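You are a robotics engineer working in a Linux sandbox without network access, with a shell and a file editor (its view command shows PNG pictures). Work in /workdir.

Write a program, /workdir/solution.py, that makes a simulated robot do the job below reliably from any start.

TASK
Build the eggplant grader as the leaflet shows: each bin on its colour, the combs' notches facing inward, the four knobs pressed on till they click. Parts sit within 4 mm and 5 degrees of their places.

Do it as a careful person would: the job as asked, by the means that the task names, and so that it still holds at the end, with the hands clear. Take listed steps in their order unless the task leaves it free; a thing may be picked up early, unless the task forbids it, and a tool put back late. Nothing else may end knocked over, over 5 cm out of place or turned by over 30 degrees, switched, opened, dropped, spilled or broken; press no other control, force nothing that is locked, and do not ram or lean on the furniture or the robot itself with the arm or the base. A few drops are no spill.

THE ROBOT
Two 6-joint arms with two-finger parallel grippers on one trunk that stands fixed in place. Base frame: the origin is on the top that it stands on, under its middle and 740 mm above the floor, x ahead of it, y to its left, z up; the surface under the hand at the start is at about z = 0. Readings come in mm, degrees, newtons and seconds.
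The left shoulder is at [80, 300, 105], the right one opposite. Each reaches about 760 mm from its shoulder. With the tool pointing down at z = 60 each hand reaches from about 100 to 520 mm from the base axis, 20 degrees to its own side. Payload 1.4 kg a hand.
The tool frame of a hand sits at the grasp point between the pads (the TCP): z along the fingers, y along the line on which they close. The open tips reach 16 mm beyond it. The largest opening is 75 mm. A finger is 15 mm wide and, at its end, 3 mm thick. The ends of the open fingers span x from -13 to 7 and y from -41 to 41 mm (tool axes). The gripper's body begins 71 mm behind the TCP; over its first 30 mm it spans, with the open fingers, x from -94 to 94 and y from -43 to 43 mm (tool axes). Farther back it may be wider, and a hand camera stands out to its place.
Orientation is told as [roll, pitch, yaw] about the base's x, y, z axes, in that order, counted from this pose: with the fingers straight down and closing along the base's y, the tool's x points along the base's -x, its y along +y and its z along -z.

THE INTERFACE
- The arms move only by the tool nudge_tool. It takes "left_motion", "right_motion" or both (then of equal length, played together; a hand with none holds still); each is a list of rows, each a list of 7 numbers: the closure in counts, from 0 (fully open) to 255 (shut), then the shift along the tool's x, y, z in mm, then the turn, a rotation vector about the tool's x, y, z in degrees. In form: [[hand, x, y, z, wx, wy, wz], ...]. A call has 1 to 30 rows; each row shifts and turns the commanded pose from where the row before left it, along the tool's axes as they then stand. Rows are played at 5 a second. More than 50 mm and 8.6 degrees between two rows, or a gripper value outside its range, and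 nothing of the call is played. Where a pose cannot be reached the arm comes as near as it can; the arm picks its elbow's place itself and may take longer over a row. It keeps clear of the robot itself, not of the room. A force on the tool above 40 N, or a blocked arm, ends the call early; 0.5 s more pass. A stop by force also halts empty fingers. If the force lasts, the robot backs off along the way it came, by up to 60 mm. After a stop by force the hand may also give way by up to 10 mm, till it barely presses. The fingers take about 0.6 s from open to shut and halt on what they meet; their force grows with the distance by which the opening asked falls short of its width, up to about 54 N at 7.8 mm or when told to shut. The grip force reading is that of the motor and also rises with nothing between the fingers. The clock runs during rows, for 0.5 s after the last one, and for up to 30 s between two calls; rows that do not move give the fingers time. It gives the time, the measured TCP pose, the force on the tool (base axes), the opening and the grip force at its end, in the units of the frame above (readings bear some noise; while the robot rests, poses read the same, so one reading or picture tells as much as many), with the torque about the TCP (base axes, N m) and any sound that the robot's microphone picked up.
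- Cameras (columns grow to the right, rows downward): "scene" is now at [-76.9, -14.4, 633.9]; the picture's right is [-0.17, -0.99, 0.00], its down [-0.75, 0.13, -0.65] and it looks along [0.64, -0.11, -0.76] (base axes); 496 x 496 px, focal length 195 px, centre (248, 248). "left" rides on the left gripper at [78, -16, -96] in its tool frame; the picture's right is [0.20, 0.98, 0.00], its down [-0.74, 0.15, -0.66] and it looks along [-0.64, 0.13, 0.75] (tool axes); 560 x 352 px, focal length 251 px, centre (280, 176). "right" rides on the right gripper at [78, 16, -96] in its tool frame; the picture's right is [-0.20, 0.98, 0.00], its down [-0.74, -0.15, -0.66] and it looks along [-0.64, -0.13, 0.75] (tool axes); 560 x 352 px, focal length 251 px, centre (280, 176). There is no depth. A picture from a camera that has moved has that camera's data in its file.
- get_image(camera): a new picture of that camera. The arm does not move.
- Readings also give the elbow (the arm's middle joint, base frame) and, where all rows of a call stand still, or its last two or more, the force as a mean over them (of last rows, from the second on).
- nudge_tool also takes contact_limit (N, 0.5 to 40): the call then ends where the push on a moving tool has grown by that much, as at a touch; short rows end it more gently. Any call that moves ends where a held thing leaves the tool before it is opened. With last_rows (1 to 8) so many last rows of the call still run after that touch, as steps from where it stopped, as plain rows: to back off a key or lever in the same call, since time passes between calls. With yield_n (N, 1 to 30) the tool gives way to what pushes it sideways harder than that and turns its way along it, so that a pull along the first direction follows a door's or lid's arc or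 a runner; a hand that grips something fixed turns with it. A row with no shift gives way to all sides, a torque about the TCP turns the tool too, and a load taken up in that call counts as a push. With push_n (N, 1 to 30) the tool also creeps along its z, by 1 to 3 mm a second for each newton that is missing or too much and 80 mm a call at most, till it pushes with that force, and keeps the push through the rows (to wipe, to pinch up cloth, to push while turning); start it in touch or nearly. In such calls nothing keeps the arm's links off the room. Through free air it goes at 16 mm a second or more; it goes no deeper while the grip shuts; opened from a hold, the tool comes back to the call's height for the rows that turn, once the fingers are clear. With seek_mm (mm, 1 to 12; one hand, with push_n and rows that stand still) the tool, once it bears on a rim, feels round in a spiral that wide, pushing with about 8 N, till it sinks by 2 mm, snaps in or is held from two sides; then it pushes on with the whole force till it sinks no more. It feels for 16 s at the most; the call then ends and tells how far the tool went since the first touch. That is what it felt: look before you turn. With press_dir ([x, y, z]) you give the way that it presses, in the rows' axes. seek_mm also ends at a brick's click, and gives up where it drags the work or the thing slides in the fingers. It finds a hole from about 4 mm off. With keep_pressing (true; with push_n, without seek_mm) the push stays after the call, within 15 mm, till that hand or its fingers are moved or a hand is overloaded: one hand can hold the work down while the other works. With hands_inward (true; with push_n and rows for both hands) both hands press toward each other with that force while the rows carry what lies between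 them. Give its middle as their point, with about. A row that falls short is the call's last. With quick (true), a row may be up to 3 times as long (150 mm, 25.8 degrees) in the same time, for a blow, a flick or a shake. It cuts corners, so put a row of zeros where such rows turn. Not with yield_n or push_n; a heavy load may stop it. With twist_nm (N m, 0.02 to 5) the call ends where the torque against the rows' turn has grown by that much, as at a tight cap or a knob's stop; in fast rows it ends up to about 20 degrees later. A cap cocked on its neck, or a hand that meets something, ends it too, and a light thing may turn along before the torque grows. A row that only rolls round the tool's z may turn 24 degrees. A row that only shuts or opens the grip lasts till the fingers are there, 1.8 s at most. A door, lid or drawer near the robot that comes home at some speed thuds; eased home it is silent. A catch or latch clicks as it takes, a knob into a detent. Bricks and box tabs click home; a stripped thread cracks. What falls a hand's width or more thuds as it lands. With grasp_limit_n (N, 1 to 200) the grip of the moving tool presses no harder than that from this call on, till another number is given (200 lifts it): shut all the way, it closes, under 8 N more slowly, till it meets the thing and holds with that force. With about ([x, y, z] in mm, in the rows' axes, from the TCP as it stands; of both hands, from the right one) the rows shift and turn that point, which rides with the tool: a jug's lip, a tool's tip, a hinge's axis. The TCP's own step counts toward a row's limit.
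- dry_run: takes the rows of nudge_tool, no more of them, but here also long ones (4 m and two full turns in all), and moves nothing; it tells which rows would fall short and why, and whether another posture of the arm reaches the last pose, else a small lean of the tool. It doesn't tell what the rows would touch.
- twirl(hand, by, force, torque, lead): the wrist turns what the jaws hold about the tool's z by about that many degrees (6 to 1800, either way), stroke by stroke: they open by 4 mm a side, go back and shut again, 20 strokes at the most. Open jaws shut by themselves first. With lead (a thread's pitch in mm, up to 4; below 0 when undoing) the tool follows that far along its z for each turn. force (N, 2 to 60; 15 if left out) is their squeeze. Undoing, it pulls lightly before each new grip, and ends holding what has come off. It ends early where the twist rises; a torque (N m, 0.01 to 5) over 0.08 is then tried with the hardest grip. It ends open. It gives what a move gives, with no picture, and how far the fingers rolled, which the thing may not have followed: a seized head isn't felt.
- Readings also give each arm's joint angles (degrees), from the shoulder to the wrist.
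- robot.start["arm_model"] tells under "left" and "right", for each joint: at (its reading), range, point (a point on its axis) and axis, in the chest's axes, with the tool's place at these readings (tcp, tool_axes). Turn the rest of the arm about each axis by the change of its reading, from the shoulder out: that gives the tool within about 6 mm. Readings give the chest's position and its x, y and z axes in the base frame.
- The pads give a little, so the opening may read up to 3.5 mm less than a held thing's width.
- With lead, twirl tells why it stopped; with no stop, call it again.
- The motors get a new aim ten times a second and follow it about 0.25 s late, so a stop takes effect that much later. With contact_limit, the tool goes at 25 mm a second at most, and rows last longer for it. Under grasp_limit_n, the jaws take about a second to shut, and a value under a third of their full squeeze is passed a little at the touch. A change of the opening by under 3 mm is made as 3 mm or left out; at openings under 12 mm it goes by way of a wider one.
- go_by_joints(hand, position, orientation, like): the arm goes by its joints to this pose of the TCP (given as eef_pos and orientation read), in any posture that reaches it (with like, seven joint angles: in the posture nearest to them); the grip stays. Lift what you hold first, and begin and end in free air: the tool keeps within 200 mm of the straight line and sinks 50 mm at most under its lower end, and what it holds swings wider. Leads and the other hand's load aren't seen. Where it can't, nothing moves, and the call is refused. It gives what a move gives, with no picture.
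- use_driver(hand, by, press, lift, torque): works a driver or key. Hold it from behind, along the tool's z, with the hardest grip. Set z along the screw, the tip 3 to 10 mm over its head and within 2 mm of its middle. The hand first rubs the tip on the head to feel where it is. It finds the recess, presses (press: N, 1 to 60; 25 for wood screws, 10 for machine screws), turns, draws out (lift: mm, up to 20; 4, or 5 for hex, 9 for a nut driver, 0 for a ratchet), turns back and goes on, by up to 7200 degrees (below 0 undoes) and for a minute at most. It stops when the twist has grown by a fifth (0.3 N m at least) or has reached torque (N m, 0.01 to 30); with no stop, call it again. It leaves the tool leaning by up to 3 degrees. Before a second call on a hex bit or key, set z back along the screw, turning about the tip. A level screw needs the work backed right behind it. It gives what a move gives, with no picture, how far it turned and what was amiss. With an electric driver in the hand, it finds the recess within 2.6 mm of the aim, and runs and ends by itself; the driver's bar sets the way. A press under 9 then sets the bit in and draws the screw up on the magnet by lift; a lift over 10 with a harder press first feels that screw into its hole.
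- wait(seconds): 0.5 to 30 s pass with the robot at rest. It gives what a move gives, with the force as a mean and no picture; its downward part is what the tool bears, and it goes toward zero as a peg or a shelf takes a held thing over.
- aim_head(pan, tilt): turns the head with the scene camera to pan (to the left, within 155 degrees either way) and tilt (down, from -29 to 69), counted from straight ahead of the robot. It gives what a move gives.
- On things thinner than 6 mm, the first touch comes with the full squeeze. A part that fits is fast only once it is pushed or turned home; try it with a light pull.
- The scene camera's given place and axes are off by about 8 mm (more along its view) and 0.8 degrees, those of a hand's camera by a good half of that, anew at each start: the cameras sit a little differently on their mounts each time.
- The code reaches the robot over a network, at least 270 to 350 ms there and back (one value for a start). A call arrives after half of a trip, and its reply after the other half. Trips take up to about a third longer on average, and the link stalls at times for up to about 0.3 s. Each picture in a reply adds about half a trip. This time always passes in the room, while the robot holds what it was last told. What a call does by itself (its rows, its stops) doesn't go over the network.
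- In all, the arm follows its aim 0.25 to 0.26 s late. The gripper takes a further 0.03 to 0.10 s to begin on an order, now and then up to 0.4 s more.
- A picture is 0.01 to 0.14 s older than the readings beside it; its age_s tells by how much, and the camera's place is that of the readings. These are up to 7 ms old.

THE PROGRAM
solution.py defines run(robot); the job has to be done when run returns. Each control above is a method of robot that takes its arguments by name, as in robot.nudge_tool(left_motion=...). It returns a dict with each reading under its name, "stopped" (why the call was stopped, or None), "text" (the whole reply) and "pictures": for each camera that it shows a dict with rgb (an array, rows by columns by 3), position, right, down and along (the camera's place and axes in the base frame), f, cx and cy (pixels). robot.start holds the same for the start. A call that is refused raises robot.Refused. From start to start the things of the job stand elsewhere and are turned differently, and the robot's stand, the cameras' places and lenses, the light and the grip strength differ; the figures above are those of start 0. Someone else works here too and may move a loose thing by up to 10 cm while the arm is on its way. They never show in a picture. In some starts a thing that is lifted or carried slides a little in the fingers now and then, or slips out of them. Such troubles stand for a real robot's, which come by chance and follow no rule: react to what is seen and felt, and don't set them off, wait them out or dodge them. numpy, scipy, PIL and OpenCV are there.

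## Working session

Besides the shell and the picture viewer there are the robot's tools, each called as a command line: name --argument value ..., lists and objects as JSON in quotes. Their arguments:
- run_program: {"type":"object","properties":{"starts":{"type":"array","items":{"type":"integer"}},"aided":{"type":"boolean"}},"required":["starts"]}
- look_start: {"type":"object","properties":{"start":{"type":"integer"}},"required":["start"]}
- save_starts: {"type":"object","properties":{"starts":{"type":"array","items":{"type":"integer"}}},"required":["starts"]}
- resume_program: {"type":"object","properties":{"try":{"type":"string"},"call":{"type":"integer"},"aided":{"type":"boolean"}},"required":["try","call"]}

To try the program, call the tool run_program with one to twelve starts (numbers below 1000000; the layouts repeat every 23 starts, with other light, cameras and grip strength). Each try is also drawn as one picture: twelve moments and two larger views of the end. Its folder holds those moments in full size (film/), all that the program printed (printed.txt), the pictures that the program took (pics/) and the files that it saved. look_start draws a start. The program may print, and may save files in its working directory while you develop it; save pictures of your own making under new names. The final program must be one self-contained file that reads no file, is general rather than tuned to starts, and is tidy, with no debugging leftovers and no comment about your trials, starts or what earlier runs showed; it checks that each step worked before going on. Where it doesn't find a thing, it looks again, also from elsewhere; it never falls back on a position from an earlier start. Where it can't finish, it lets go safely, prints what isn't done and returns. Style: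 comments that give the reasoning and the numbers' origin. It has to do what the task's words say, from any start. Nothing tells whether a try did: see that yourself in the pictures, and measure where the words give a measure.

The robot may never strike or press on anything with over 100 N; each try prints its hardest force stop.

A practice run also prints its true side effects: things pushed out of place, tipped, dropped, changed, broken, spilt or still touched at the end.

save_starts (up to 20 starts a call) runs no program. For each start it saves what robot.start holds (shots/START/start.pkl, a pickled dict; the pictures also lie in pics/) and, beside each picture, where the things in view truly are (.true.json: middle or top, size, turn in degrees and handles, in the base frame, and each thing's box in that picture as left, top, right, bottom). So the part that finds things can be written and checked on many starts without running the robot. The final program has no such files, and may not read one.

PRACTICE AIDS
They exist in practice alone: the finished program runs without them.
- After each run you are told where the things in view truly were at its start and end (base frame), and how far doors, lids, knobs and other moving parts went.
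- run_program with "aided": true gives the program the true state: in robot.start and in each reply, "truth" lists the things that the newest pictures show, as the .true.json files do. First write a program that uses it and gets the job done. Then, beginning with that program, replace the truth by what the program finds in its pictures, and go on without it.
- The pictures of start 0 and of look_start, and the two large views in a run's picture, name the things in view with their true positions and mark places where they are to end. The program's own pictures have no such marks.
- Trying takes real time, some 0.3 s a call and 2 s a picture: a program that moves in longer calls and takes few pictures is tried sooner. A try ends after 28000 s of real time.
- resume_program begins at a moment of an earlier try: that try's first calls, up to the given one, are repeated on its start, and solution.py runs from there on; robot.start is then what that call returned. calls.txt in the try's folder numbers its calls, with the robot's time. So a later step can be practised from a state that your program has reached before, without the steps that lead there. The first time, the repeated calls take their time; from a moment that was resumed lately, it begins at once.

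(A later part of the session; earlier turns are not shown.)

```bash
cd /workdir && cat dev/p30_vision.py dev/p40_belief.py
```

```text
# ---------------------------------------------------------------------------
# Pictures: colours, edges, and fitting shapes to them
# ---------------------------------------------------------------------------

# A colour is told by log(R/G) and log(B/G) against the grey of the room.  Light and shade change
# how far out it lies there, but hardly its direction.
# paint: (direction in degrees, its spread, least and greatest distance from grey)
HUES = {"wood": (-60, 11, 0.22, 0.75), "yellow": (-82, 8, 0.65, 9), "orange": (-51, 9, 0.68, 9),
        "red": (-8, 15, 0.45, 9), "blue": (130, 22, 0.3, 9), "green": (-146, 20, 0.3, 9),
        "brown": (-50, 25, 0.1, 0.6)}
GREY_REACH = 0.2             # greys lie within this distance of the room's grey
POINT_NOISE = 0.5            # pixels: scatter of a point on an edge
EDGE_NOISE = 0.2             # pixels: error that all points of an edge share
CREASE_NOISE = 0.6           # the same for an edge within one paint, which a chamfer or a glint shifts
UNSEEN_MARK = 0.2            # a hidden mark scores more than one that is seen to be missing


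def ramp(x, low, high):
    return np.clip((x - low) / (high - low), 0.0, 1.0)


class Picture:
    """A picture with its camera."""

    def __init__(self, data):
        self.rgb = np.asarray(data["rgb"], np.float32)
        self.height, self.width = self.rgb.shape[:2]
        self.f = data["f"]
        self.centre = np.array([data["cx"], data["cy"]]) - 0.5      # pixel middles are at halves
        axes = np.array([data["right"], data["down"], data["along"]]).T
        self.camera = pose(data["position"], Rotation.from_matrix(axes).as_matrix())
        pixels = self.rgb[::3, ::3].reshape(-1, 3)
        level = pixels.max(1)
        greys = pixels[(np.ptp(pixels, axis=1) < 0.22 * level) & (level > 70) & (level < 235)]
        grey = np.median(greys if len(greys) > 200 else pixels, axis=0)
        self.balance = grey[1] / grey
        self.grey = grey[1]

    def project(self, points):
        """Pixels of points given in the camera's axes."""
        return self.centre + self.f * points[..., :2] / np.maximum(points[..., 2:], 1e-3)

    def rays(self, pixels):
        pixels = np.asarray(pixels, float)
        return np.concatenate([(pixels - self.centre) / self.f, np.ones_like(pixels[..., :1])], -1)

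    def silhouette(self, corners):
        """Polygon that a convex solid covers; corners behind the camera are drawn in front of it."""
        pixels = self.project(np.maximum(corners, [-np.inf, -np.inf, 8]))
        return cv2.convexHull(np.round(pixels).astype(np.int32))

    def inside(self, pixels, border=2):
        return ((pixels >= border) & (pixels <= [self.width - 1 - border, self.height - 1 - border])).all(-1)

    def colours(self, pixels):
        flat_pixels = pixels.reshape(len(pixels), -1, 2).astype(np.float32)
        values = cv2.remap(self.rgb, flat_pixels[..., 0], flat_pixels[..., 1], cv2.INTER_CUBIC,
                           borderMode=cv2.BORDER_REPLICATE)
        return np.maximum(values, 0).reshape(pixels.shape[:-1] + (3,))

    def like(self, paint, colours=None):
        """How well colours (default: all pixels) fit a paint, from 0 to 1."""
        c = (self.rgb if colours is None else colours) * self.balance + 4.0
        a, b = np.log(c[..., 0] / c[..., 1]), np.log(c[..., 2] / c[..., 1])
        strength = np.hypot(a, b)
        if paint in HUES:
            hue, spread, least, most = HUES[paint]
            off = wrap(np.degrees(np.arctan2(b, a)) - hue) / spread
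            return (np.exp(-0.5 * off ** 4) * ramp(strength, 0.7 * least, 1.1 * least)
                    * ramp(strength, 1.3 * most, 0.95 * most))
        fit = ramp(strength, 1.7 * GREY_REACH, 0.8 * GREY_REACH)
        light = c[..., 1] / self.grey
        if paint in ("black", "robot"):
            return fit * ramp(light, 0.95, 0.65)
        return fit * ramp(light, 0.25, 0.45)

    def standing_out(self, paint):
        """A map that is higher by about 1 on that paint than on the table beside it."""
        if paint in HUES:
            return self.like(paint)
        # Things are lighter or darker than the table by a factor of e ** 0.4 or more.
        light = np.log(self.rgb.mean(2) + 8) / 0.4
        colourful = np.max([self.like(hue) for hue in HUES if hue != "brown"], 0)
        return (-light if paint == "black" else light) - 1.5 * colourful


class Outline:
    """The points on the edges of bodies that a camera should see."""

    SPACING = 5.0                # pixels between points along an edge

    def __init__(self, picture, bodies, wanted, balls):
        """bodies: [(shape, pose in the camera)]; wanted: their numbers; balls: what else hides."""
        self.picture = picture
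        self._sample(bodies, wanted)
        self._keep(~behind_balls(self.points, balls))
        self._drop_hidden(bodies)
        _, edge, counts = np.unique(self.body * 1000 + self.edge, return_inverse=True, return_counts=True)
        self.fellows = counts[edge]
        # Shading shifts all points of an edge alike, so a long edge is worth less than their sum.
        shared = np.where(self.sides[0] == self.sides[1], CREASE_NOISE, EDGE_NOISE)
        self.variance = POINT_NOISE ** 2 + self.fellows * shared ** 2

    def _keep(self, rows):
        for name in ("body", "edge", "local", "points", "pixels", "across"):
            setattr(self, name, getattr(self, name)[rows])

    def _sample(self, bodies, wanted):
        pic, columns = self.picture, []
        for number in wanted:
            shape, T = bodies[number]
            edges = shape.outline(inv(T)[:3, 3])
            ends = apply(T, edges)
            # Steps that look equally long from where each edge is nearest
            nearest = np.maximum(ends[..., 2].min(1), 0.5 * ends[..., 2].mean(1)).clip(40)
            length = np.linalg.norm(ends[:, 1] - ends[:, 0], axis=1) * pic.f / nearest
            on_screen = np.linalg.norm(np.diff(pic.project(ends), axis=1)[:, 0], axis=1)
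            counts = np.maximum(np.minimum(length, on_screen) / self.SPACING, 1).astype(int)
            edge = np.repeat(np.arange(len(edges)), counts)
            share = (np.arange(len(edge)) - np.repeat(np.cumsum(counts) - counts, counts) + 0.5) / counts[edge]
            step = edges[edge, 1] - edges[edge, 0]
            local = edges[edge, 0] + share[:, None] * step
            columns.append((np.full(len(edge), number), edge, local, apply(T, local),
                            apply(T, local + 0.1 * unit(step))))
        self.body, self.edge, self.local, self.points, ahead = map(np.concatenate, zip(*columns))
        self.pixels = pic.project(self.points)
        along = unit(pic.project(ahead) - self.pixels)
        self.across = np.c_[-along[:, 1], along[:, 0]]
        self._keep((self.points[:, 2] > 20) & pic.inside(self.pixels, 4))

    def _drop_hidden(self, bodies):
        """Keep points in plain view where the paint, the face or the depth changes across the edge."""
        n = len(self.pixels)
        offsets = np.array([0.0, -1.2, 1.2, -4.0, 4.0])
        rays = self.picture.rays(self.pixels + offsets[:, None, None] * self.across)
        depth, paint, normal, owner = (v.reshape((5, n) + v.shape[1:]) for v in cast(bodies, rays.reshape(-1, 3)))
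        z = self.points[:, 2]
        in_view = depth[0] > z - 1.5 - 0.004 * z
        # Something else in front and close by may lie a little off where it is believed to be.
        in_view &= ~((owner[1:] != self.body) & (depth[1:] < z - 15)).any(0)
        with np.errstate(invalid="ignore"):
            changes = ((paint[1] != paint[2]) | ((normal[1] * normal[2]).sum(1) < 0.85)
                       | (np.abs(depth[1] - depth[2]) > 25))
        rows = in_view & changes & ((owner[1] == self.body) | (owner[2] == self.body))
        self.sides = paint[1:3, rows]
        self._keep(rows)

    def offsets(self, poses):
        """How far across its edge each point has moved with the bodies at these poses (pixels)."""
        T = np.asarray(poses)[self.body]
        points = np.einsum("nij,nj->ni", T[:, :3, :3], self.local) + T[:, :3, 3]
        return ((self.picture.project(points) - self.pixels) * self.across).sum(1)

    def information(self, rows, frame):
        """What those points tell about a common shift (mm) and turn (degrees) in frame's axes."""
        p, across = self.points[rows], self.across[rows]
        slope = np.c_[across, -(across * p[:, :2]).sum(1) / p[:, 2]] * self.picture.f / p[:, 2:]
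        slope = slope @ frame[:3, :3]
        J = np.c_[slope, np.radians(np.cross(apply(inv(frame), p), slope))]
        return J.T @ (J / self.variance[rows, None])


class Matches(Outline):
    """Those points, each with the picture's edges that it may be."""

    CHOICES = 3

    def search(self, reach):
        """Find the steps in colour across each point, and rate them by the colours on both sides."""
        pic, n = self.picture, len(self.pixels)
        self.found = np.zeros((n, self.CHOICES))
        self.quality = np.zeros((n, self.CHOICES))
        if n == 0:
            return
        s = np.arange(-reach - 4, reach + 4.01, 0.5)
        along = np.c_[self.across[:, 1], -self.across[:, 0]]
        grid = (self.pixels[:, None, None] + s[None, :, None, None] * self.across[:, None, None]
                + np.array([-1.6, -0.8, 0, 0.8, 1.6])[None, None, :, None] * along[:, None, None])
        profile = pic.colours(grid).mean(2)
        slope = np.linalg.norm(gaussian_filter1d(profile, 1.5, axis=1, order=1), axis=2) * 2
        smooth = gaussian_filter1d(profile, 1.2, axis=1)
        side = [np.roll(smooth, 4, 1), np.roll(smooth, -4, 1)]        # 2 px before and beyond
        fits = np.ones((2, 2) + slope.shape)                          # [paint's side, colour's side]
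        for k in range(2):
            for number in np.unique(self.sides[k]):
                rows = self.sides[k] == number
                for j in range(2):
                    fits[k, j, rows] = pic.like(PAINTS[number], side[j][rows])
        # What is believed to be table may be any other thing in the room.
        floor = np.where(self.sides == PAINT["table"], 0.3, 0.05)[..., None]
        rating = np.maximum(fits[0, 0], floor[0]) * np.maximum(fits[1, 1], floor[1])
        vivid = np.isin(self.sides, [PAINT[p] for p in HUES if p != "brown"])
        differ = self.sides[0] != self.sides[1]
        for k in range(2):
            rows = differ & vivid[k]
            rating[rows] *= 1 - 0.9 * fits[k, 1 - k, rows]
        dark = np.isin(self.sides, [PAINT["black"], PAINT["robot"]])
        rising = np.sign(side[1].sum(2) - side[0].sum(2))
        rating[rising * (dark[0].astype(int) - dark[1])[:, None] < 0] *= 0.1
        contrast = slope / (smooth.mean(2) + 40)
        rating *= ramp(contrast, 0.012, 0.1)
        left, right = np.roll(slope, 1, 1), np.roll(slope, -1, 1)
        peak = (slope > left) & (slope >= right) & (np.abs(s) <= reach) & pic.inside(grid[:, :, 2])
        place = s + 0.25 * (right - left) / np.maximum(2 * slope - left - right, 1e-6)
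        rating = np.where(peak, rating, 0)
        best = np.argsort(-rating, axis=1)[:, :self.CHOICES]
        self.quality = np.take_along_axis(rating, best, 1)
        self.found = np.take_along_axis(np.where(peak, place, 0), best, 1)

    def assign(self, offsets, blur):
        """The likeliest offset of each point, and how sure it is that it has found its edge."""
        odds = self.quality * np.exp(-0.5 * ((self.found - offsets[:, None]) / blur[:, None]) ** 2)
        total = odds.sum(1)
        return (odds * self.found).sum(1) / np.maximum(total, 1e-12), total / (total + 0.08)


class Fit:
    """Parameters w, of unit spread about 0 beforehand, that lay bodies on the edges in a picture.

    place(w) gives the poses of all shapes in the camera; wanted are the numbers of those that count.
    Each point first takes any edge within blur pixels, or its own uncertainty; then ever nearer ones.
    """

    FINAL_BLUR = 0.8

    def __init__(self, picture, shapes, wanted, balls, place, w, blur):
        size = len(w)
        for count in range(4):
            matches = Matches(picture, list(zip(shapes, place(w))), wanted, balls)
            J = jacobian(lambda v: matches.offsets(place(v)), w)
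            leeway = 1 + 2.5 * np.linalg.norm(J, axis=1)
            blur = min(blur, leeway.max(initial=1))
            fine = blur < 1.5
            matches.search(int(2 * blur) + 2)
            for _ in range(4):
                now = matches.offsets(place(w))
                aim, sure = matches.assign(now, np.minimum(blur, leeway))
                weight = sure / np.maximum(matches.variance, (0.6 * np.minimum(blur, leeway)) ** 2)
                H = J.T @ (J * weight[:, None]) + np.eye(size)
                w = w + np.linalg.solve(H, J.T @ (weight * (aim - now)) - w)
                blur = max(0.75 * blur, self.FINAL_BLUR)
            if fine and count:
                break
        self.w, self.cov, self.matches = w, np.linalg.inv(H), matches
        self.sure = matches.assign(matches.offsets(place(w)), np.ones(len(J)))[1]

    def support(self, bodies):
        """How many points of these bodies were in view, and what share of their edges was found.

        Short edges count nearly as much as long ones: only they show a slide along the long ones.
        """
        rows = np.isin(self.matches.body, bodies)
        weight = self.matches.fellows[rows] ** -0.6
        return int(rows.sum()), float(weight @ self.sure[rows] / max(weight.sum(), 1e-9))


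def jacobian(function, x, step=1e-3):
    y = function(x)
    return np.array([(function(x + step * e) - y) / step for e in np.eye(len(x))]).T.reshape(len(y), len(x))


def search(picture, camera, marks, hidden, area, grain, period):
    """The likeliest level poses (score, x, y, yaw) of a thing with these marks, best first.

    The picture is laid on level planes at the marks' heights.  Where all heights of a mark show its
    paint, there is the thing's footprint, from whichever side it is seen.  hidden(paint, height)
    masks pixels that tell nothing; area is ((x from, to), (y from, to)); period is that of its yaw.
    """
    points = np.array([mark[2:] for mark in marks], float)[..., :2]
    radius = np.linalg.norm(points, axis=2).max()
    pad = int(radius / grain) + 2
    xs, ys = (np.arange(a - pad * grain, b + (pad + 1) * grain, grain) for a, b in area)
    plane = np.stack(np.meshgrid(xs, ys, 0.0, indexing="ij"), -1)[:, :, 0]
    standing_out = lru_cache(picture.standing_out)

    @lru_cache
    def footprint(paint, heights):
        values = np.where(hidden(paint, min(heights)), np.nan, standing_out(paint)).astype(np.float32)
        layers = []
        for z in heights:
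            seen = apply(inv(camera), plane + z * UP)
            pixels = np.where(seen[..., 2:] > 30, picture.project(seen), -9).astype(np.float32)
            layers.append(cv2.remap(values, pixels[..., 0], pixels[..., 1], cv2.INTER_LINEAR, borderValue=np.nan))
        return np.fmin.reduce(layers)

    maps = [[footprint(paint, tuple(round(p[2] + z) for z in heights)) for p in pair] for paint, heights, *pair in marks]
    size = len(xs) - 2 * pad, len(ys) - 2 * pad
    best, best_yaw = np.full(size, -1.0, np.float32), np.zeros(size)
    for yaw in np.linspace(0, period, int(np.radians(period) * radius / (1.4 * grain)) + 1, endpoint=False):
        steps = np.round(points @ rot("z", yaw)[:2, :2].T / grain).astype(int) + pad
        score = np.zeros(size, np.float32)
        for layers, pair in zip(maps, steps):
            on, beside = (layer[i:i + size[0], j:j + size[1]] for layer, (i, j) in zip(layers, pair))
            contrast = np.clip(on - beside, -0.3, 1)
            score += np.where(np.isnan(contrast), UNSEEN_MARK, contrast)
        best_yaw[score > best] = yaw
        best = np.maximum(best, score)
    best /= len(marks)
    peaks = []
    for _ in range(5):
        i, j = np.unravel_index(best.argmax(), size)
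        peaks.append((float(best[i, j]), xs[i + pad], ys[j + pad], best_yaw[i, j]))
        cv2.circle(best, (int(j), int(i)), int(14 / grain), -1.0, -1)
    return peaks


def best_guess(picture, marks, place, size, random):
    """Parameters w, of unit spread, for which the pose place(w) lays marks on their paint.

    Coarser than a Fit but not misled by the wrong edges: it draws ever closer around the best draws.
    """
    points = np.array([[point + np.mean(heights) * UP for point in pair] for _, heights, *pair in marks])
    paints = np.array([mark[0] for mark in marks])
    maps = {paint: cv2.GaussianBlur(picture.standing_out(paint).astype(np.float32), (0, 0), 2) for paint in set(paints)}

    def pixels(w):
        return picture.project(apply(place(w), points)).ravel()

    mean, width = np.zeros(size), 1.3 * np.eye(size)
    for _ in range(5):
        steps = random.normal(size=(1500, size)) @ width.T
        at = (pixels(mean) + steps @ jacobian(pixels, mean).T).reshape(len(steps), -1, 2, 2).astype(np.float32)
        score = -0.05 * ((mean + steps) ** 2).sum(1)
        for paint, values in maps.items():
            on, beside = (cv2.remap(values, *np.moveaxis(at[:, paints == paint, k], -1, 0), cv2.INTER_LINEAR,
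                                    borderValue=np.nan) for k in (0, 1))
            score += np.nan_to_num(np.clip(on - beside, -0.3, 1), nan=UNSEEN_MARK).sum(1)
        best = steps[np.argsort(-score)[:40]]
        mean, width = mean + best.mean(0), np.linalg.cholesky(np.cov(best.T) + 1e-3 * np.eye(size))
    return mean


# ---------------------------------------------------------------------------
# What is believed: one Kalman filter over the arms' errors and the things' poses
# ---------------------------------------------------------------------------

class Belief:
    """Mean x and covariance P.  Functions of x come with the entries that they use."""

    def __init__(self):
        self.x, self.P = np.zeros(0), np.zeros((0, 0))

    def add(self, spread):
        block = len(self.x) + np.arange(len(spread))
        self.x = np.r_[self.x, np.zeros(len(spread))]
        self.P = block_diag(self.P, np.diag(np.square(spread)))
        return block

    def loosen(self, block, spread):
        self.P[block, block] += np.square(spread)

    def fade(self, block, keep, spread):
        """Forget all but a share of what is known beyond the block's usual spread."""
        self.x[block] *= keep
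        self.P[block] *= keep
        self.P[:, block] *= keep
        self.loosen(block, np.sqrt(1 - keep ** 2) * np.asarray(spread))

    def slopes(self, function, used):
        def of_used(values):
            x = self.x.copy()
            x[used] = values
            return function(x)

        A = np.zeros((len(function(self.x)), len(self.x)))
        A[:, used] = jacobian(of_used, self.x[used])
        return A

    def covariance(self, function, used):
        A = self.slopes(function, used)
        return A @ self.P @ A.T

    def directions(self, function, used):
        """Columns D such that x + D w, with w of unit spread, covers all that function can tell."""
        A = self.slopes(function, used)
        values, vectors = np.linalg.eigh(A @ self.P @ A.T)
        return self.P @ A.T @ vectors[:, values > 1e-5] / np.sqrt(values[values > 1e-5])

    def take(self, D, w, cov):
        self.x = self.x + D @ w
        self.P = self.P - D @ (np.eye(len(w)) - cov) @ D.T

    def require(self, function, used):
        """Learn that function(x) is 0, give or take 1."""
        D = self.directions(function, used)
        w = np.zeros(D.shape[1])
        for _ in range(3):
            J = jacobian(lambda v: function(self.x + D @ v), w)
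            H = J.T @ J + np.eye(len(w))
            w = w - np.linalg.solve(H, J.T @ function(self.x + D @ w) + w)
        self.take(D, w, np.linalg.inv(H))


def spread(across, up, tilt, yaw):
    """Spreads of a pose (mm, degrees) for a parent whose z is up."""
    return np.array([across, across, up, tilt, tilt, yaw], float)


def difference(A, B):
    """Shift and turn from pose B to pose A, along the axes that both are given in."""
    return np.r_[A[:3, 3] - B[:3, 3], rotvec(A[:3, :3] @ B[:3, :3].T)]


class Thing:
    """Something whose pose is believed relative to its parent: a thing, a hand, or the table (None)."""

    def __init__(self, belief, name, shape, grain=4.0, period=180.0):
        self.belief, self.name, self.shape = belief, name, shape
        self.grain, self.period = grain, period      # step of a search for it; its yaw's period
        self.block = belief.add(np.zeros(6))
        self.parent = self.anchor = None
        self.give = np.zeros(6)                      # how far it may move at a light touch
        self.seen = False                            # whether the newest picture showed it there
        self.missed = False                          # whether a picture showed that it is not there
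        self.confirmed = False                       # whether a hand's camera has shown it there

    def found(self):
        return self.anchor is not None and (not isinstance(self.parent, Thing) or self.parent.found())

    def relative(self, x=None):
        v = (self.belief.x if x is None else x)[self.block]
        return pose(self.anchor[:3, 3] + v[:3], turn(v[3:]) @ self.anchor[:3, :3])

    def pose(self, x=None):
        return self.parent.pose(x) @ self.relative(x) if self.parent else self.relative(x)

    def used(self):
        return np.r_[self.block, self.parent.used()] if self.parent else self.block

    def put(self, parent, T, unsure):
        self.parent, self.anchor = parent, T
        self.belief.fade(self.block, 0.0, unsure)

    def attach(self, parent, turned=np.eye(4)):
        """Change the parent (and the own axes, for ones that look alike), keeping what is known."""
        def relative(x):
            return (inv(parent.pose(x)) if parent else np.eye(4)) @ self.pose(x) @ turned

        belief, anchor = self.belief, relative(self.belief.x)
        F = np.eye(len(belief.x))
        F[self.block] = belief.slopes(lambda x: difference(relative(x), anchor), uses(self, parent))
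        belief.P = F @ belief.P @ F.T
        belief.x[self.block] = 0
        self.parent, self.anchor = parent, anchor

    def loosen(self, unsure):
        self.belief.loosen(self.block, unsure)

    def rests_at(self, height):
        """Learn that it stands level on its parent."""
        def off(x):
            T = self.relative(x)
            return np.r_[(T[2, 3] - height) / 0.15, T[:2, 2] / np.radians(0.1)]

        self.belief.require(off, self.block)


def uses(*owners):
    return np.unique(np.concatenate([owner.used() for owner in owners if owner]))


class Head:
    """The scene camera."""

    name = "scene"

    def __init__(self, belief, start):
        self.belief = belief
        self.picture = Picture(start["pictures"]["scene"])
        self.mount = belief.add([6, 6, 9, 0.8, 0.8, 0.8])          # as the interface tells
        self.play = belief.add(np.zeros(6))
        self.trunk = belief.add([6, 6, 0, 0, 0, 2.5])              # the arms' frame is a little off the head's

    def note_picture(self, picture):
        self.picture = picture

    def camera(self, x=None):
        x = self.belief.x if x is None else x
        return twist(x[self.trunk]) @ self.picture.camera @ twist(x[self.mount] + x[self.play])

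    def used(self):
        return np.r_[self.mount, self.play, self.trunk]

    def shake(self, share=1.0):
        self.belief.fade(self.play, 0.0, share * np.array([1, 1, 1, 0.2, 0.2, 0.2]))
```

```bash
cd /workdir && cat dev/p50_arm.py dev/p60_world.py
```

```text
# ---------------------------------------------------------------------------
# An arm: where its tool truly is, and how to get it somewhere
# ---------------------------------------------------------------------------

# The true joint angles differ from the read ones (degrees; from pictures of a known board) by
JOINT_OFFSET = [2.0, 2.0, 2.0, 3.0, 2.5, 3.0]        # a fixed amount,
SAG = np.array([0, 0.06, 0.16, 0.15, 0.4, 0.4])      # this much for each N m of weight,
DRIFT = np.array([0.15, 0.15, 0.2, 0.25, 0.2, 0.25])  # a rest that changes with the posture,
PLAY = np.array([0.12, 0.03, 0.03, 0.04, 0.06, 0.08])  # and backlash, anew after each move.
LINK_MASSES = (1.4, 1.0, 0.5, 0.9)                   # kg: upper arm, forearm, wrist, hand
FRICTION_LAG = [0.2, 0.35, 0.35, 0.4, 0.3, 0.3]      # degrees that a joint trails its command
SLIP = np.array([1, 0.1, 1, 0.2, 1, 0.2])            # a held thing slides along the pads (tool axes)


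def weight_moments(hand, q):
    """Moment of the arm's own weight about each joint (N m)."""
    T, points, axes = chain(hand, q)
    centres = [points[1:3].mean(0), points[2:4].mean(0), points[3], apply(T, (-44, 0, -110))]
    moments = np.zeros(6)
    for centre, mass, last in zip(centres, LINK_MASSES, (1, 2, 3, 5)):
        about = np.cross(centre - points, -9.81e-3 * mass * UP)
        moments[:last + 1] += (about * axes).sum(1)[:last + 1]
    return moments


class Arm:
    """Joint angles are the true ones unless they are called read."""

    def __init__(self, robot, belief, hand, on_reply):
        self.robot, self.belief, self.name, self.on_reply = robot, belief, hand, on_reply
        self.picture = Picture(robot.start["pictures"][hand])
        self.command = read_pose(robot.start, hand)
        self.command_known = False
        self.given_mount = inv(self.command) @ self.picture.camera
        self.read = read_joints(robot.start, hand)
        self.closure = 0
        self.held = None
        self.offset = belief.add(JOINT_OFFSET)
        self.sag = belief.add(0.6 * SAG + 0.03)
        self.foot = belief.add([4, 4, 5, 0.8, 0.8, 0])
        self.drift = belief.add(DRIFT)
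        self.play = belief.add(PLAY)
        self.tool = belief.add([0.7, 0.7, 1.5, 0.15, 0.15, 0.15])
        self.mount = belief.add([3, 3, 6, 0.5, 0.5, 0.5])        # as the interface tells
        self.lead = np.zeros(6)                                  # what the command needs on top
        self.lag = np.array(FRICTION_LAG)
        self.note(robot.start)

    # --- where it is

    def note(self, reading):
        self._note_pose(read_pose(reading, self.name), read_joints(reading, self.name))
        self.width = reading[self.name + "_width"]
        self.force = np.array(reading[self.name + "_wrist_force"], float)

    def note_picture(self, picture):
        self.picture = picture
        self._note_pose(picture.camera @ inv(self.given_mount), self.read)

    def _note_pose(self, T, otherwise):
        read = ik(self.name, T)                                  # finer than the angles' own reading
        if np.isnan(read).any():
            read = otherwise
        moved = np.abs(read - self.read).max()
        if moved > 0.2:
            self.belief.fade(self.drift, np.exp(-(moved / 40) ** 1.5), DRIFT)
            self.belief.fade(self.play, np.exp(-moved), PLAY)
            if self.held:
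                self.held.loosen(SLIP * min(0.08 + 0.02 * moved, 0.6))
        self.read, self.moments = read, weight_moments(self.name, read)

    def error(self, x, moments):
        return x[self.offset] + x[self.drift] + x[self.play] + (SAG + x[self.sag]) * moments

    def joints(self, x=None):
        return self.read + self.error(self.belief.x if x is None else x, self.moments)

    def flange(self, x=None):
        return twist((self.belief.x if x is None else x)[self.tool])

    def root(self, x=None):
        axis = pose(ARM_AXIS[self.name])
        return axis @ twist((self.belief.x if x is None else x)[self.foot]) @ inv(axis)

    def pose(self, x=None):
        return self.root(x) @ fk(self.name, self.joints(x)) @ self.flange(x)

    def chain(self, q):
        """As chain(), with all that is known about this arm."""
        root, (T, points, axes) = self.root(), chain(self.name, q)
        return root @ T @ self.flange(), apply(root, points), axes @ root[:3, :3].T

    def lens(self, x=None):
        """The camera in the tool's axes."""
        return self.given_mount @ twist((self.belief.x if x is None else x)[self.mount])

    def camera(self, x=None):
        return self.pose(x) @ self.lens(x)

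    def used(self):
        return np.r_[self.offset, self.sag, self.foot, self.drift, self.play, self.tool, self.mount]

    def shake(self, share=1.0):
        self.belief.loosen(self.drift, share * DRIFT)

    def solve(self, T):
        return ik(self.name, inv(self.root()) @ T @ inv(self.flange()))

    def opening(self):
        return round(4 * float(self.width)) / 4

    @contextmanager
    def imagined_at(self, q):
        """For as long as this lasts, believe that the joints are at q."""
        read, self.read = self.read, self.read + q - self.joints()
        try:
            yield
        finally:
            self.read = read

    def balls(self):
        """Balls that cover the arm as it stands, in the base frame: links first, fingers last."""
        hand = hand_balls(self.name, self.opening())
        return np.r_[link_balls(*self.chain(self.joints())[1:]),
                     np.c_[apply(self.pose(), hand[:, :3]), hand[:, 3]]]

    # --- moving

    def _send(self, rows, **options):
        """Play rows; false if they were cut short, when the command is where the tool stopped."""
        for first in range(0, len(rows), 30):
            reply = self.robot.nudge_tool(**{self.name + "_motion": rows[first:first + 30]}, **options)
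            self.on_reply(reply)
            self.told = reply["text"]
            if reply["stopped"] or "out of reach" in reply["text"]:
                self.command, self.command_known = read_pose(reply, self.name), False
                return False
        return True

    def _row(self, step=np.eye(4)):
        return [self.closure] + untwist(step).tolist()

    def _follow(self, path, **options):
        """Lead the joints along a path, ahead of it by what friction and weight hold them back."""
        rows, before = [], self.joints()
        for q in path:
            read = q - self.error(self.belief.x, weight_moments(self.name, q))
            way = np.tanh((q - before) / 0.1)
            before = np.clip(before, q - 0.5, q + 0.5)
            start, self.command = self.command, fk(self.name, read + self.lead + self.lag * way)
            shift, angle = gap(start, self.command)
            count = int(max(shift / 45, angle / 8)) + 1          # a row may have 50 mm and 8.6 degrees
            poses = [blend(start, self.command, k / count) for k in range(count + 1)]
            rows += [self._row(inv(a) @ b) for a, b in zip(poses, poses[1:])]
        return self._send(rows + [self._row()] * 2, **options), read - self.read, way

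    def _learn(self, short, way):
        if np.abs(short).max() < 3:
            self.lead += 0.45 * short
            self.lag = np.clip(self.lag + 0.1 * short * way, 0.1, 1.2)

    def _fix_command(self):
        """Rows are steps from the command, so it has to be known; go_by_joints sets it outright."""
        angles = Rotation.from_matrix(self.command[:3, :3] @ DOWN).as_euler("xyz", degrees=True)
        try:
            self.on_reply(self.robot.go_by_joints(hand=self.name, position=self.command[:3, 3].tolist(),
                                                  orientation=angles.tolist()))
            self.command_known = True
        except self.robot.Refused:
            pass

    def run_through(self, corners):
        """Go along straight lines in joint space, through free air."""
        if not self.command_known and len(corners) and self.pose()[2, 3] > 60:
            self._fix_command()
        path, start = [], self.joints()
        for end in corners:
            # Gently off and gently to rest, so that the arm doesn't cut corners or shake its load
            count = int(np.ceil(1.4 * max(sweep(self.name, start, end) / 36, np.abs(end - start).max() / 7)))
            shares = 0.5 - 0.5 * np.cos(np.pi * np.arange(1, count + 2) / (count + 1))
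            path += [start + s * (end - start) for s in shares]
            start = end
        done, short, way = self._follow(path)
        if done:
            self._learn(short, way)
        return done

    def go(self, T, step=10.0, free=True, **options):
        """Take the tool straight to T, by step mm a row.  Unless free, it may be held back."""
        start = self.pose()
        shift, angle = gap(start, T)
        count = int(max(shift / step, angle * 4 / step)) + 1
        path = self.solve(np.array([blend(start, T, k / count) for k in range(1, count + 1)]))
        if joint_room(path).min() < -3:
            return False
        done, short, way = self._follow(path, **options)
        if done and free:
            self._learn(short, way)
        return done

    def settle(self, T, within, tries=4):
        """Go to T, and again while friction leaves the tool farther off than within (mm)."""
        for _ in range(tries):
            if not self.go(T):
                return False
            shift, angle = gap(self.pose(), T)
            if max(shift, 1.5 * angle) < within:
                break
        return True

    def open_to(self, opening):
        closure = int(round(255 * (1 - opening / FULL_OPENING)))
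        if closure != self.closure:
            self.closure = closure
            self._send([self._row()] * 3)


def sweep(hand, a, b):
    """About how far the tool, or what it holds, goes between two sets of joint angles (mm)."""
    T = fk(hand, np.linspace(a, b, 6))
    return sum(shift + 1.5 * angle for shift, angle in map(gap, T, T[1:]))


# ---------------------------------------------------------------------------
# The world: looking at things and finding them
# ---------------------------------------------------------------------------

TABLE_AREA = ((0, 760), (-720, 580))       # where things are searched for
FOUND_SCORE = 0.42                         # of a search; a plain view scores 0.7 and more
GOOD_SHARE = 0.55                          # of a thing's edges; a plain view shows 0.7 and more
LOOK_ALIKE = {"white": ("white", "steel"), "steel": ("white", "steel"), "black": ("black", "brown")}


class World:
    def __init__(self, robot):
        self.robot = robot
        self.belief = Belief()
        self.head = Head(self.belief, robot.start)
        self.arms = [Arm(robot, self.belief, hand, self.note) for hand in HANDS]
        self.things = []
        self.stand = stand_shape()
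        self.random = np.random.default_rng(0)

    def add(self, *args, **options):
        self.things.append(Thing(self.belief, *args, **options))
        return self.things[-1]

    def note(self, reply):
        for arm in self.arms:
            arm.note(reply)

    def other(self, arm):
        return self.arms[arm is self.arms[0]]

    def known(self):
        return [thing for thing in self.things if thing.found()]

    def family(self, thing):
        return [thing] + [t for child in self.things if child.parent is thing for t in self.family(child)]

    def save(self):
        return self.belief.x.copy(), self.belief.P.copy(), [(t.parent, t.anchor) for t in self.things]

    def restore(self, saved):
        self.belief.x, self.belief.P = saved[0].copy(), saved[1].copy()
        for thing, (parent, anchor) in zip(self.things, saved[2]):
            thing.parent, thing.anchor = parent, anchor

    # --- what a camera should see

    def _owners(self):
        return self.known() + self.arms

    def _shapes(self):
        return [t.shape for t in self.known()] + [gripper_shape(arm.opening()) for arm in self.arms] + [self.stand]

    def _poses(self):
        return np.array([owner.pose() for owner in self._owners()] + [np.eye(4)])

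    def _blinds(self, eye):
        """The balls of the arms (up to the hands' bodies) that hide things from a camera, in its axes."""
        balls = np.concatenate([arm.balls()[:LINK_BALLS + 7 * (arm is not eye)] for arm in self.arms])
        balls[:, :3] = apply(inv(eye.camera()), balls[:, :3])
        return balls[np.linalg.norm(balls[:, :3], axis=1) > balls[:, 3] + 10]

    def numbers(self, things):
        owners = self._owners()
        return [owners.index(t) for t in things]

    def outline(self, eye, things):
        return Outline(eye.picture, list(zip(self._shapes(), inv(eye.camera()) @ self._poses())),
                       self.numbers(things), self._blinds(eye))

    # --- measuring

    def snap(self, eye):
        eye.note_picture(Picture(self.robot.get_image(camera=eye.name)["pictures"][eye.name]))

    def measure(self, eye, things, blur=12.0, guess=None):
        """Fit things to the eye's picture and believe it.  Gives support(things), as of a Fit.

        guess(place, size) may tell where the fit begins; place(w) is the first thing's pose in the camera.
        """
        belief, wanted, poses = self.belief, self.numbers(things), self._poses()
        moving = list(things) + [eye] * (eye in self.arms)

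        def place(x):
            poses[self.numbers(moving)] = [owner.pose(x) for owner in moving]
            return inv(eye.camera(x)) @ poses

        before = place(belief.x)
        D = belief.directions(lambda x: np.concatenate([difference(*pair) for pair in
                                                        zip(place(x)[wanted], before[wanted])]), uses(eye, *things))
        w = guess(lambda v: place(belief.x + D @ v)[wanted[0]], D.shape[1]) if guess else np.zeros(D.shape[1])
        fit = Fit(eye.picture, self._shapes(), wanted, self._blinds(eye), lambda v: place(belief.x + D @ v), w, blur)
        belief.take(D, fit.w, fit.cov)
        return lambda some=things: fit.support(self.numbers(some))

    def best_of(self, attempts, least, enough=0.85):
        """Make attempts, each from the present belief, and keep the one that gives the most.

        Gives that much.  If it is no more than least, the belief stays as it was.
        """
        saved = best = self.save()
        most = 0.0
        for attempt in attempts:
            value = attempt()
            if value > max(most, least):
                best = self.save()
            most = max(most, value)
            self.restore(saved)
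            if most > enough:
                break
        self.restore(best)
        return most

    def sight_fingers(self, arm):
        """Learn from the fingers in a picture how the hand's camera sits on its mount."""
        def attempt():
            return self.measure(arm, [arm], 8.0, lambda _, size: 0.9 * self.random.normal(size=size))()[1]

        self.snap(arm)
        return self.best_of([attempt] * 8, GOOD_SHARE) > GOOD_SHARE

    def align(self, eye, thing):
        """Measure a thing that may lie far from where the picture should show it.  Gives its share."""
        def attempt():
            count, share = self.measure(eye, family, 6.0, lambda place, size: best_guess(
                eye.picture, self._marks(thing), place, size, self.random))()
            return share * (count >= 10)

        family = self.family(thing)
        return self.best_of([attempt] * 3, GOOD_SHARE, 0.7)

    def look(self, eye):
        self.snap(eye)
        self.study(eye)

    def study(self, eye):
        """Learn from the eye's picture about all things in it, and notice those that have moved."""
        known = self.known()
        if not known:
            return
        counts = np.bincount(self.outline(eye, known).body, minlength=len(known))
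        for thing in known:
            thing.seen = False
        things = [t for t, count in zip(known, counts) if count >= 10]
        if not things:
            return
        saved = self.save()
        support = self.measure(eye, things)
        if support()[1] < GOOD_SHARE:              # perhaps it is the camera that is elsewhere
            first = self.save()
            self.restore(saved)
            eye.shake(4)
            shaken, second = self.save(), self.measure(eye, things)
            if second()[1] > support()[1] + 0.1:
                support, saved = second, shaken
            else:
                self.restore(first)
        shares = {t: support([t]) for t in things}
        doubtful = [t for t in things if shares[t][1] < GOOD_SHARE]
        if doubtful:
            self.restore(saved)
            if len(doubtful) < len(things):
                self.measure(eye, [t for t in things if t not in doubtful])
        for thing in things:
            count, share = shares[thing]
            if thing in doubtful and count >= 10:
                share = self._look_closer(eye, thing)
            thing.seen = share > 0.45 and count >= 10
            thing.missed = share < 0.3 and count >= 20 or thing.missed and not thing.seen

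    def _look_closer(self, eye, thing):
        """Try whether a thing has slipped or been moved.  Gives the share of its edges found."""
        def loosened(what, unsure):
            what.loosen(unsure)
            return self.measure(eye, self.family(what))()[1] - 0.12

        def searched():
            return self.find(eye, root, reach=150) - 0.15

        root = thing
        while isinstance(root.parent, Thing):
            root = root.parent
        attempts = [lambda: self.measure(eye, [thing])()[1]]
        if thing.parent:
            attempts.append(lambda: loosened(thing, 5 * SLIP if thing.parent in self.arms else spread(4, 3, 2, 2)))
        if not root.parent:
            attempts += [lambda: loosened(root, spread(5, 0, 0, 3)), searched]
        return self.best_of(attempts, 0.4, GOOD_SHARE)

    # --- searching

    def _marks(self, thing):
        """The marks of a thing and of what lies on it, in its axes."""
        marks = [(paint, heights, *np.array(pair, float)) for paint, heights, *pair in thing.shape.marks]
        return marks + [(paint, heights, *apply(child.relative(), pair)) for child in self.things
                        if child.parent is thing for paint, heights, *pair in self._marks(child)]

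    def _hidden(self, eye, family):
        """Gives hidden(paint, height): the pixels where other things may hide or mimic such a mark."""
        picture, to_camera = eye.picture, inv(eye.camera())
        robot = np.zeros((picture.height, picture.width), np.uint8)
        for ball in self._blinds(eye):
            if ball[2] > ball[3] / 2:
                cv2.fillConvexPoly(robot, picture.silhouette(ball[:3] + ball[3] * BALL_CORNERS), 1)
        owners = self.known() + [None] * 3
        solids = [(owner, PAINTS[paint], apply(T, corners))
                  for owner, shape, T in zip(owners, self._shapes(), self._poses()) if owner not in family
                  for corners, paint in zip(shape.corners, shape.paints)]

        def hidden(paint, height):
            mask = robot.copy()
            for owner, other, corners in solids:
                if owner is None or other in LOOK_ALIKE.get(paint, (paint,)) or corners[:, 2].max() > height + 15:
                    seen = apply(to_camera, corners)
                    if seen[:, 2].max() > 10:
                        cv2.fillConvexPoly(mask, picture.silhouette(seen), 1)
            return cv2.dilate(mask, np.ones((5, 5), np.uint8)) > 0

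        return hidden

    def candidates(self, eye, thing, reach=None):
        """Search the eye's picture for a thing on the table, with what lies on it: [(score, pose)]."""
        height = -thing.shape.low[2]
        marks = [(paint, heights, on + height * UP, beside + height * UP) for paint, heights, on, beside in self._marks(thing)]
        area = [(c - reach, c + reach) for c in thing.pose()[:2, 3]] if reach else TABLE_AREA
        peaks = search(eye.picture, eye.camera(), marks, self._hidden(eye, self.family(thing)), area,
                       thing.grain, thing.period)
        return [(score, flat(x, y, yaw, height)) for score, x, y, yaw in peaks]

    def find(self, eye, thing, reach=None, least=FOUND_SCORE):
        """Search for a thing, and believe the place that shows most of its edges.  Gives that share, or 0."""
        def attempt(score, T):
            thing.put(None, T, spread(15, 0.1, 0.05, 6))
            size = eye.picture.f / np.linalg.norm(eye.camera()[:3, 3] - T[:3, 3])      # pixels a mm
            count, share = self.measure(eye, self.family(thing), max(2.0, 1.5 * thing.grain * size))()
            return (share - (peaks[0][0] - score)) * (count >= 8)

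        peaks = self.candidates(eye, thing, reach)
        share = self.best_of([partial(attempt, *peak) for peak in peaks if peak[0] > least], 0.5)
        if share <= 0.5:
            return 0.0
        thing.seen, thing.missed = True, False
        return share

    def verify(self, eye, thing):
        """Whether the eye's picture shows a thing well and whole enough to be sure of it, at or near its place."""
        family = self.family(thing)
        size = eye.picture.f / np.linalg.norm(eye.camera()[:3, 3] - thing.pose()[:3, 3])
        ends = apply(inv(eye.camera()) @ thing.pose(), thing.shape.hull()[::2])
        if size < 0.6 or eye.picture.inside(eye.picture.project(ends)).mean() < 0.5:
            return False

        def as_believed():
            count, share = self.measure(eye, family)()
            return (share + 0.03) * (count >= 10)

        return self.best_of([as_believed, lambda: self.find(eye, thing, reach=80)], GOOD_SHARE) > GOOD_SHARE
```

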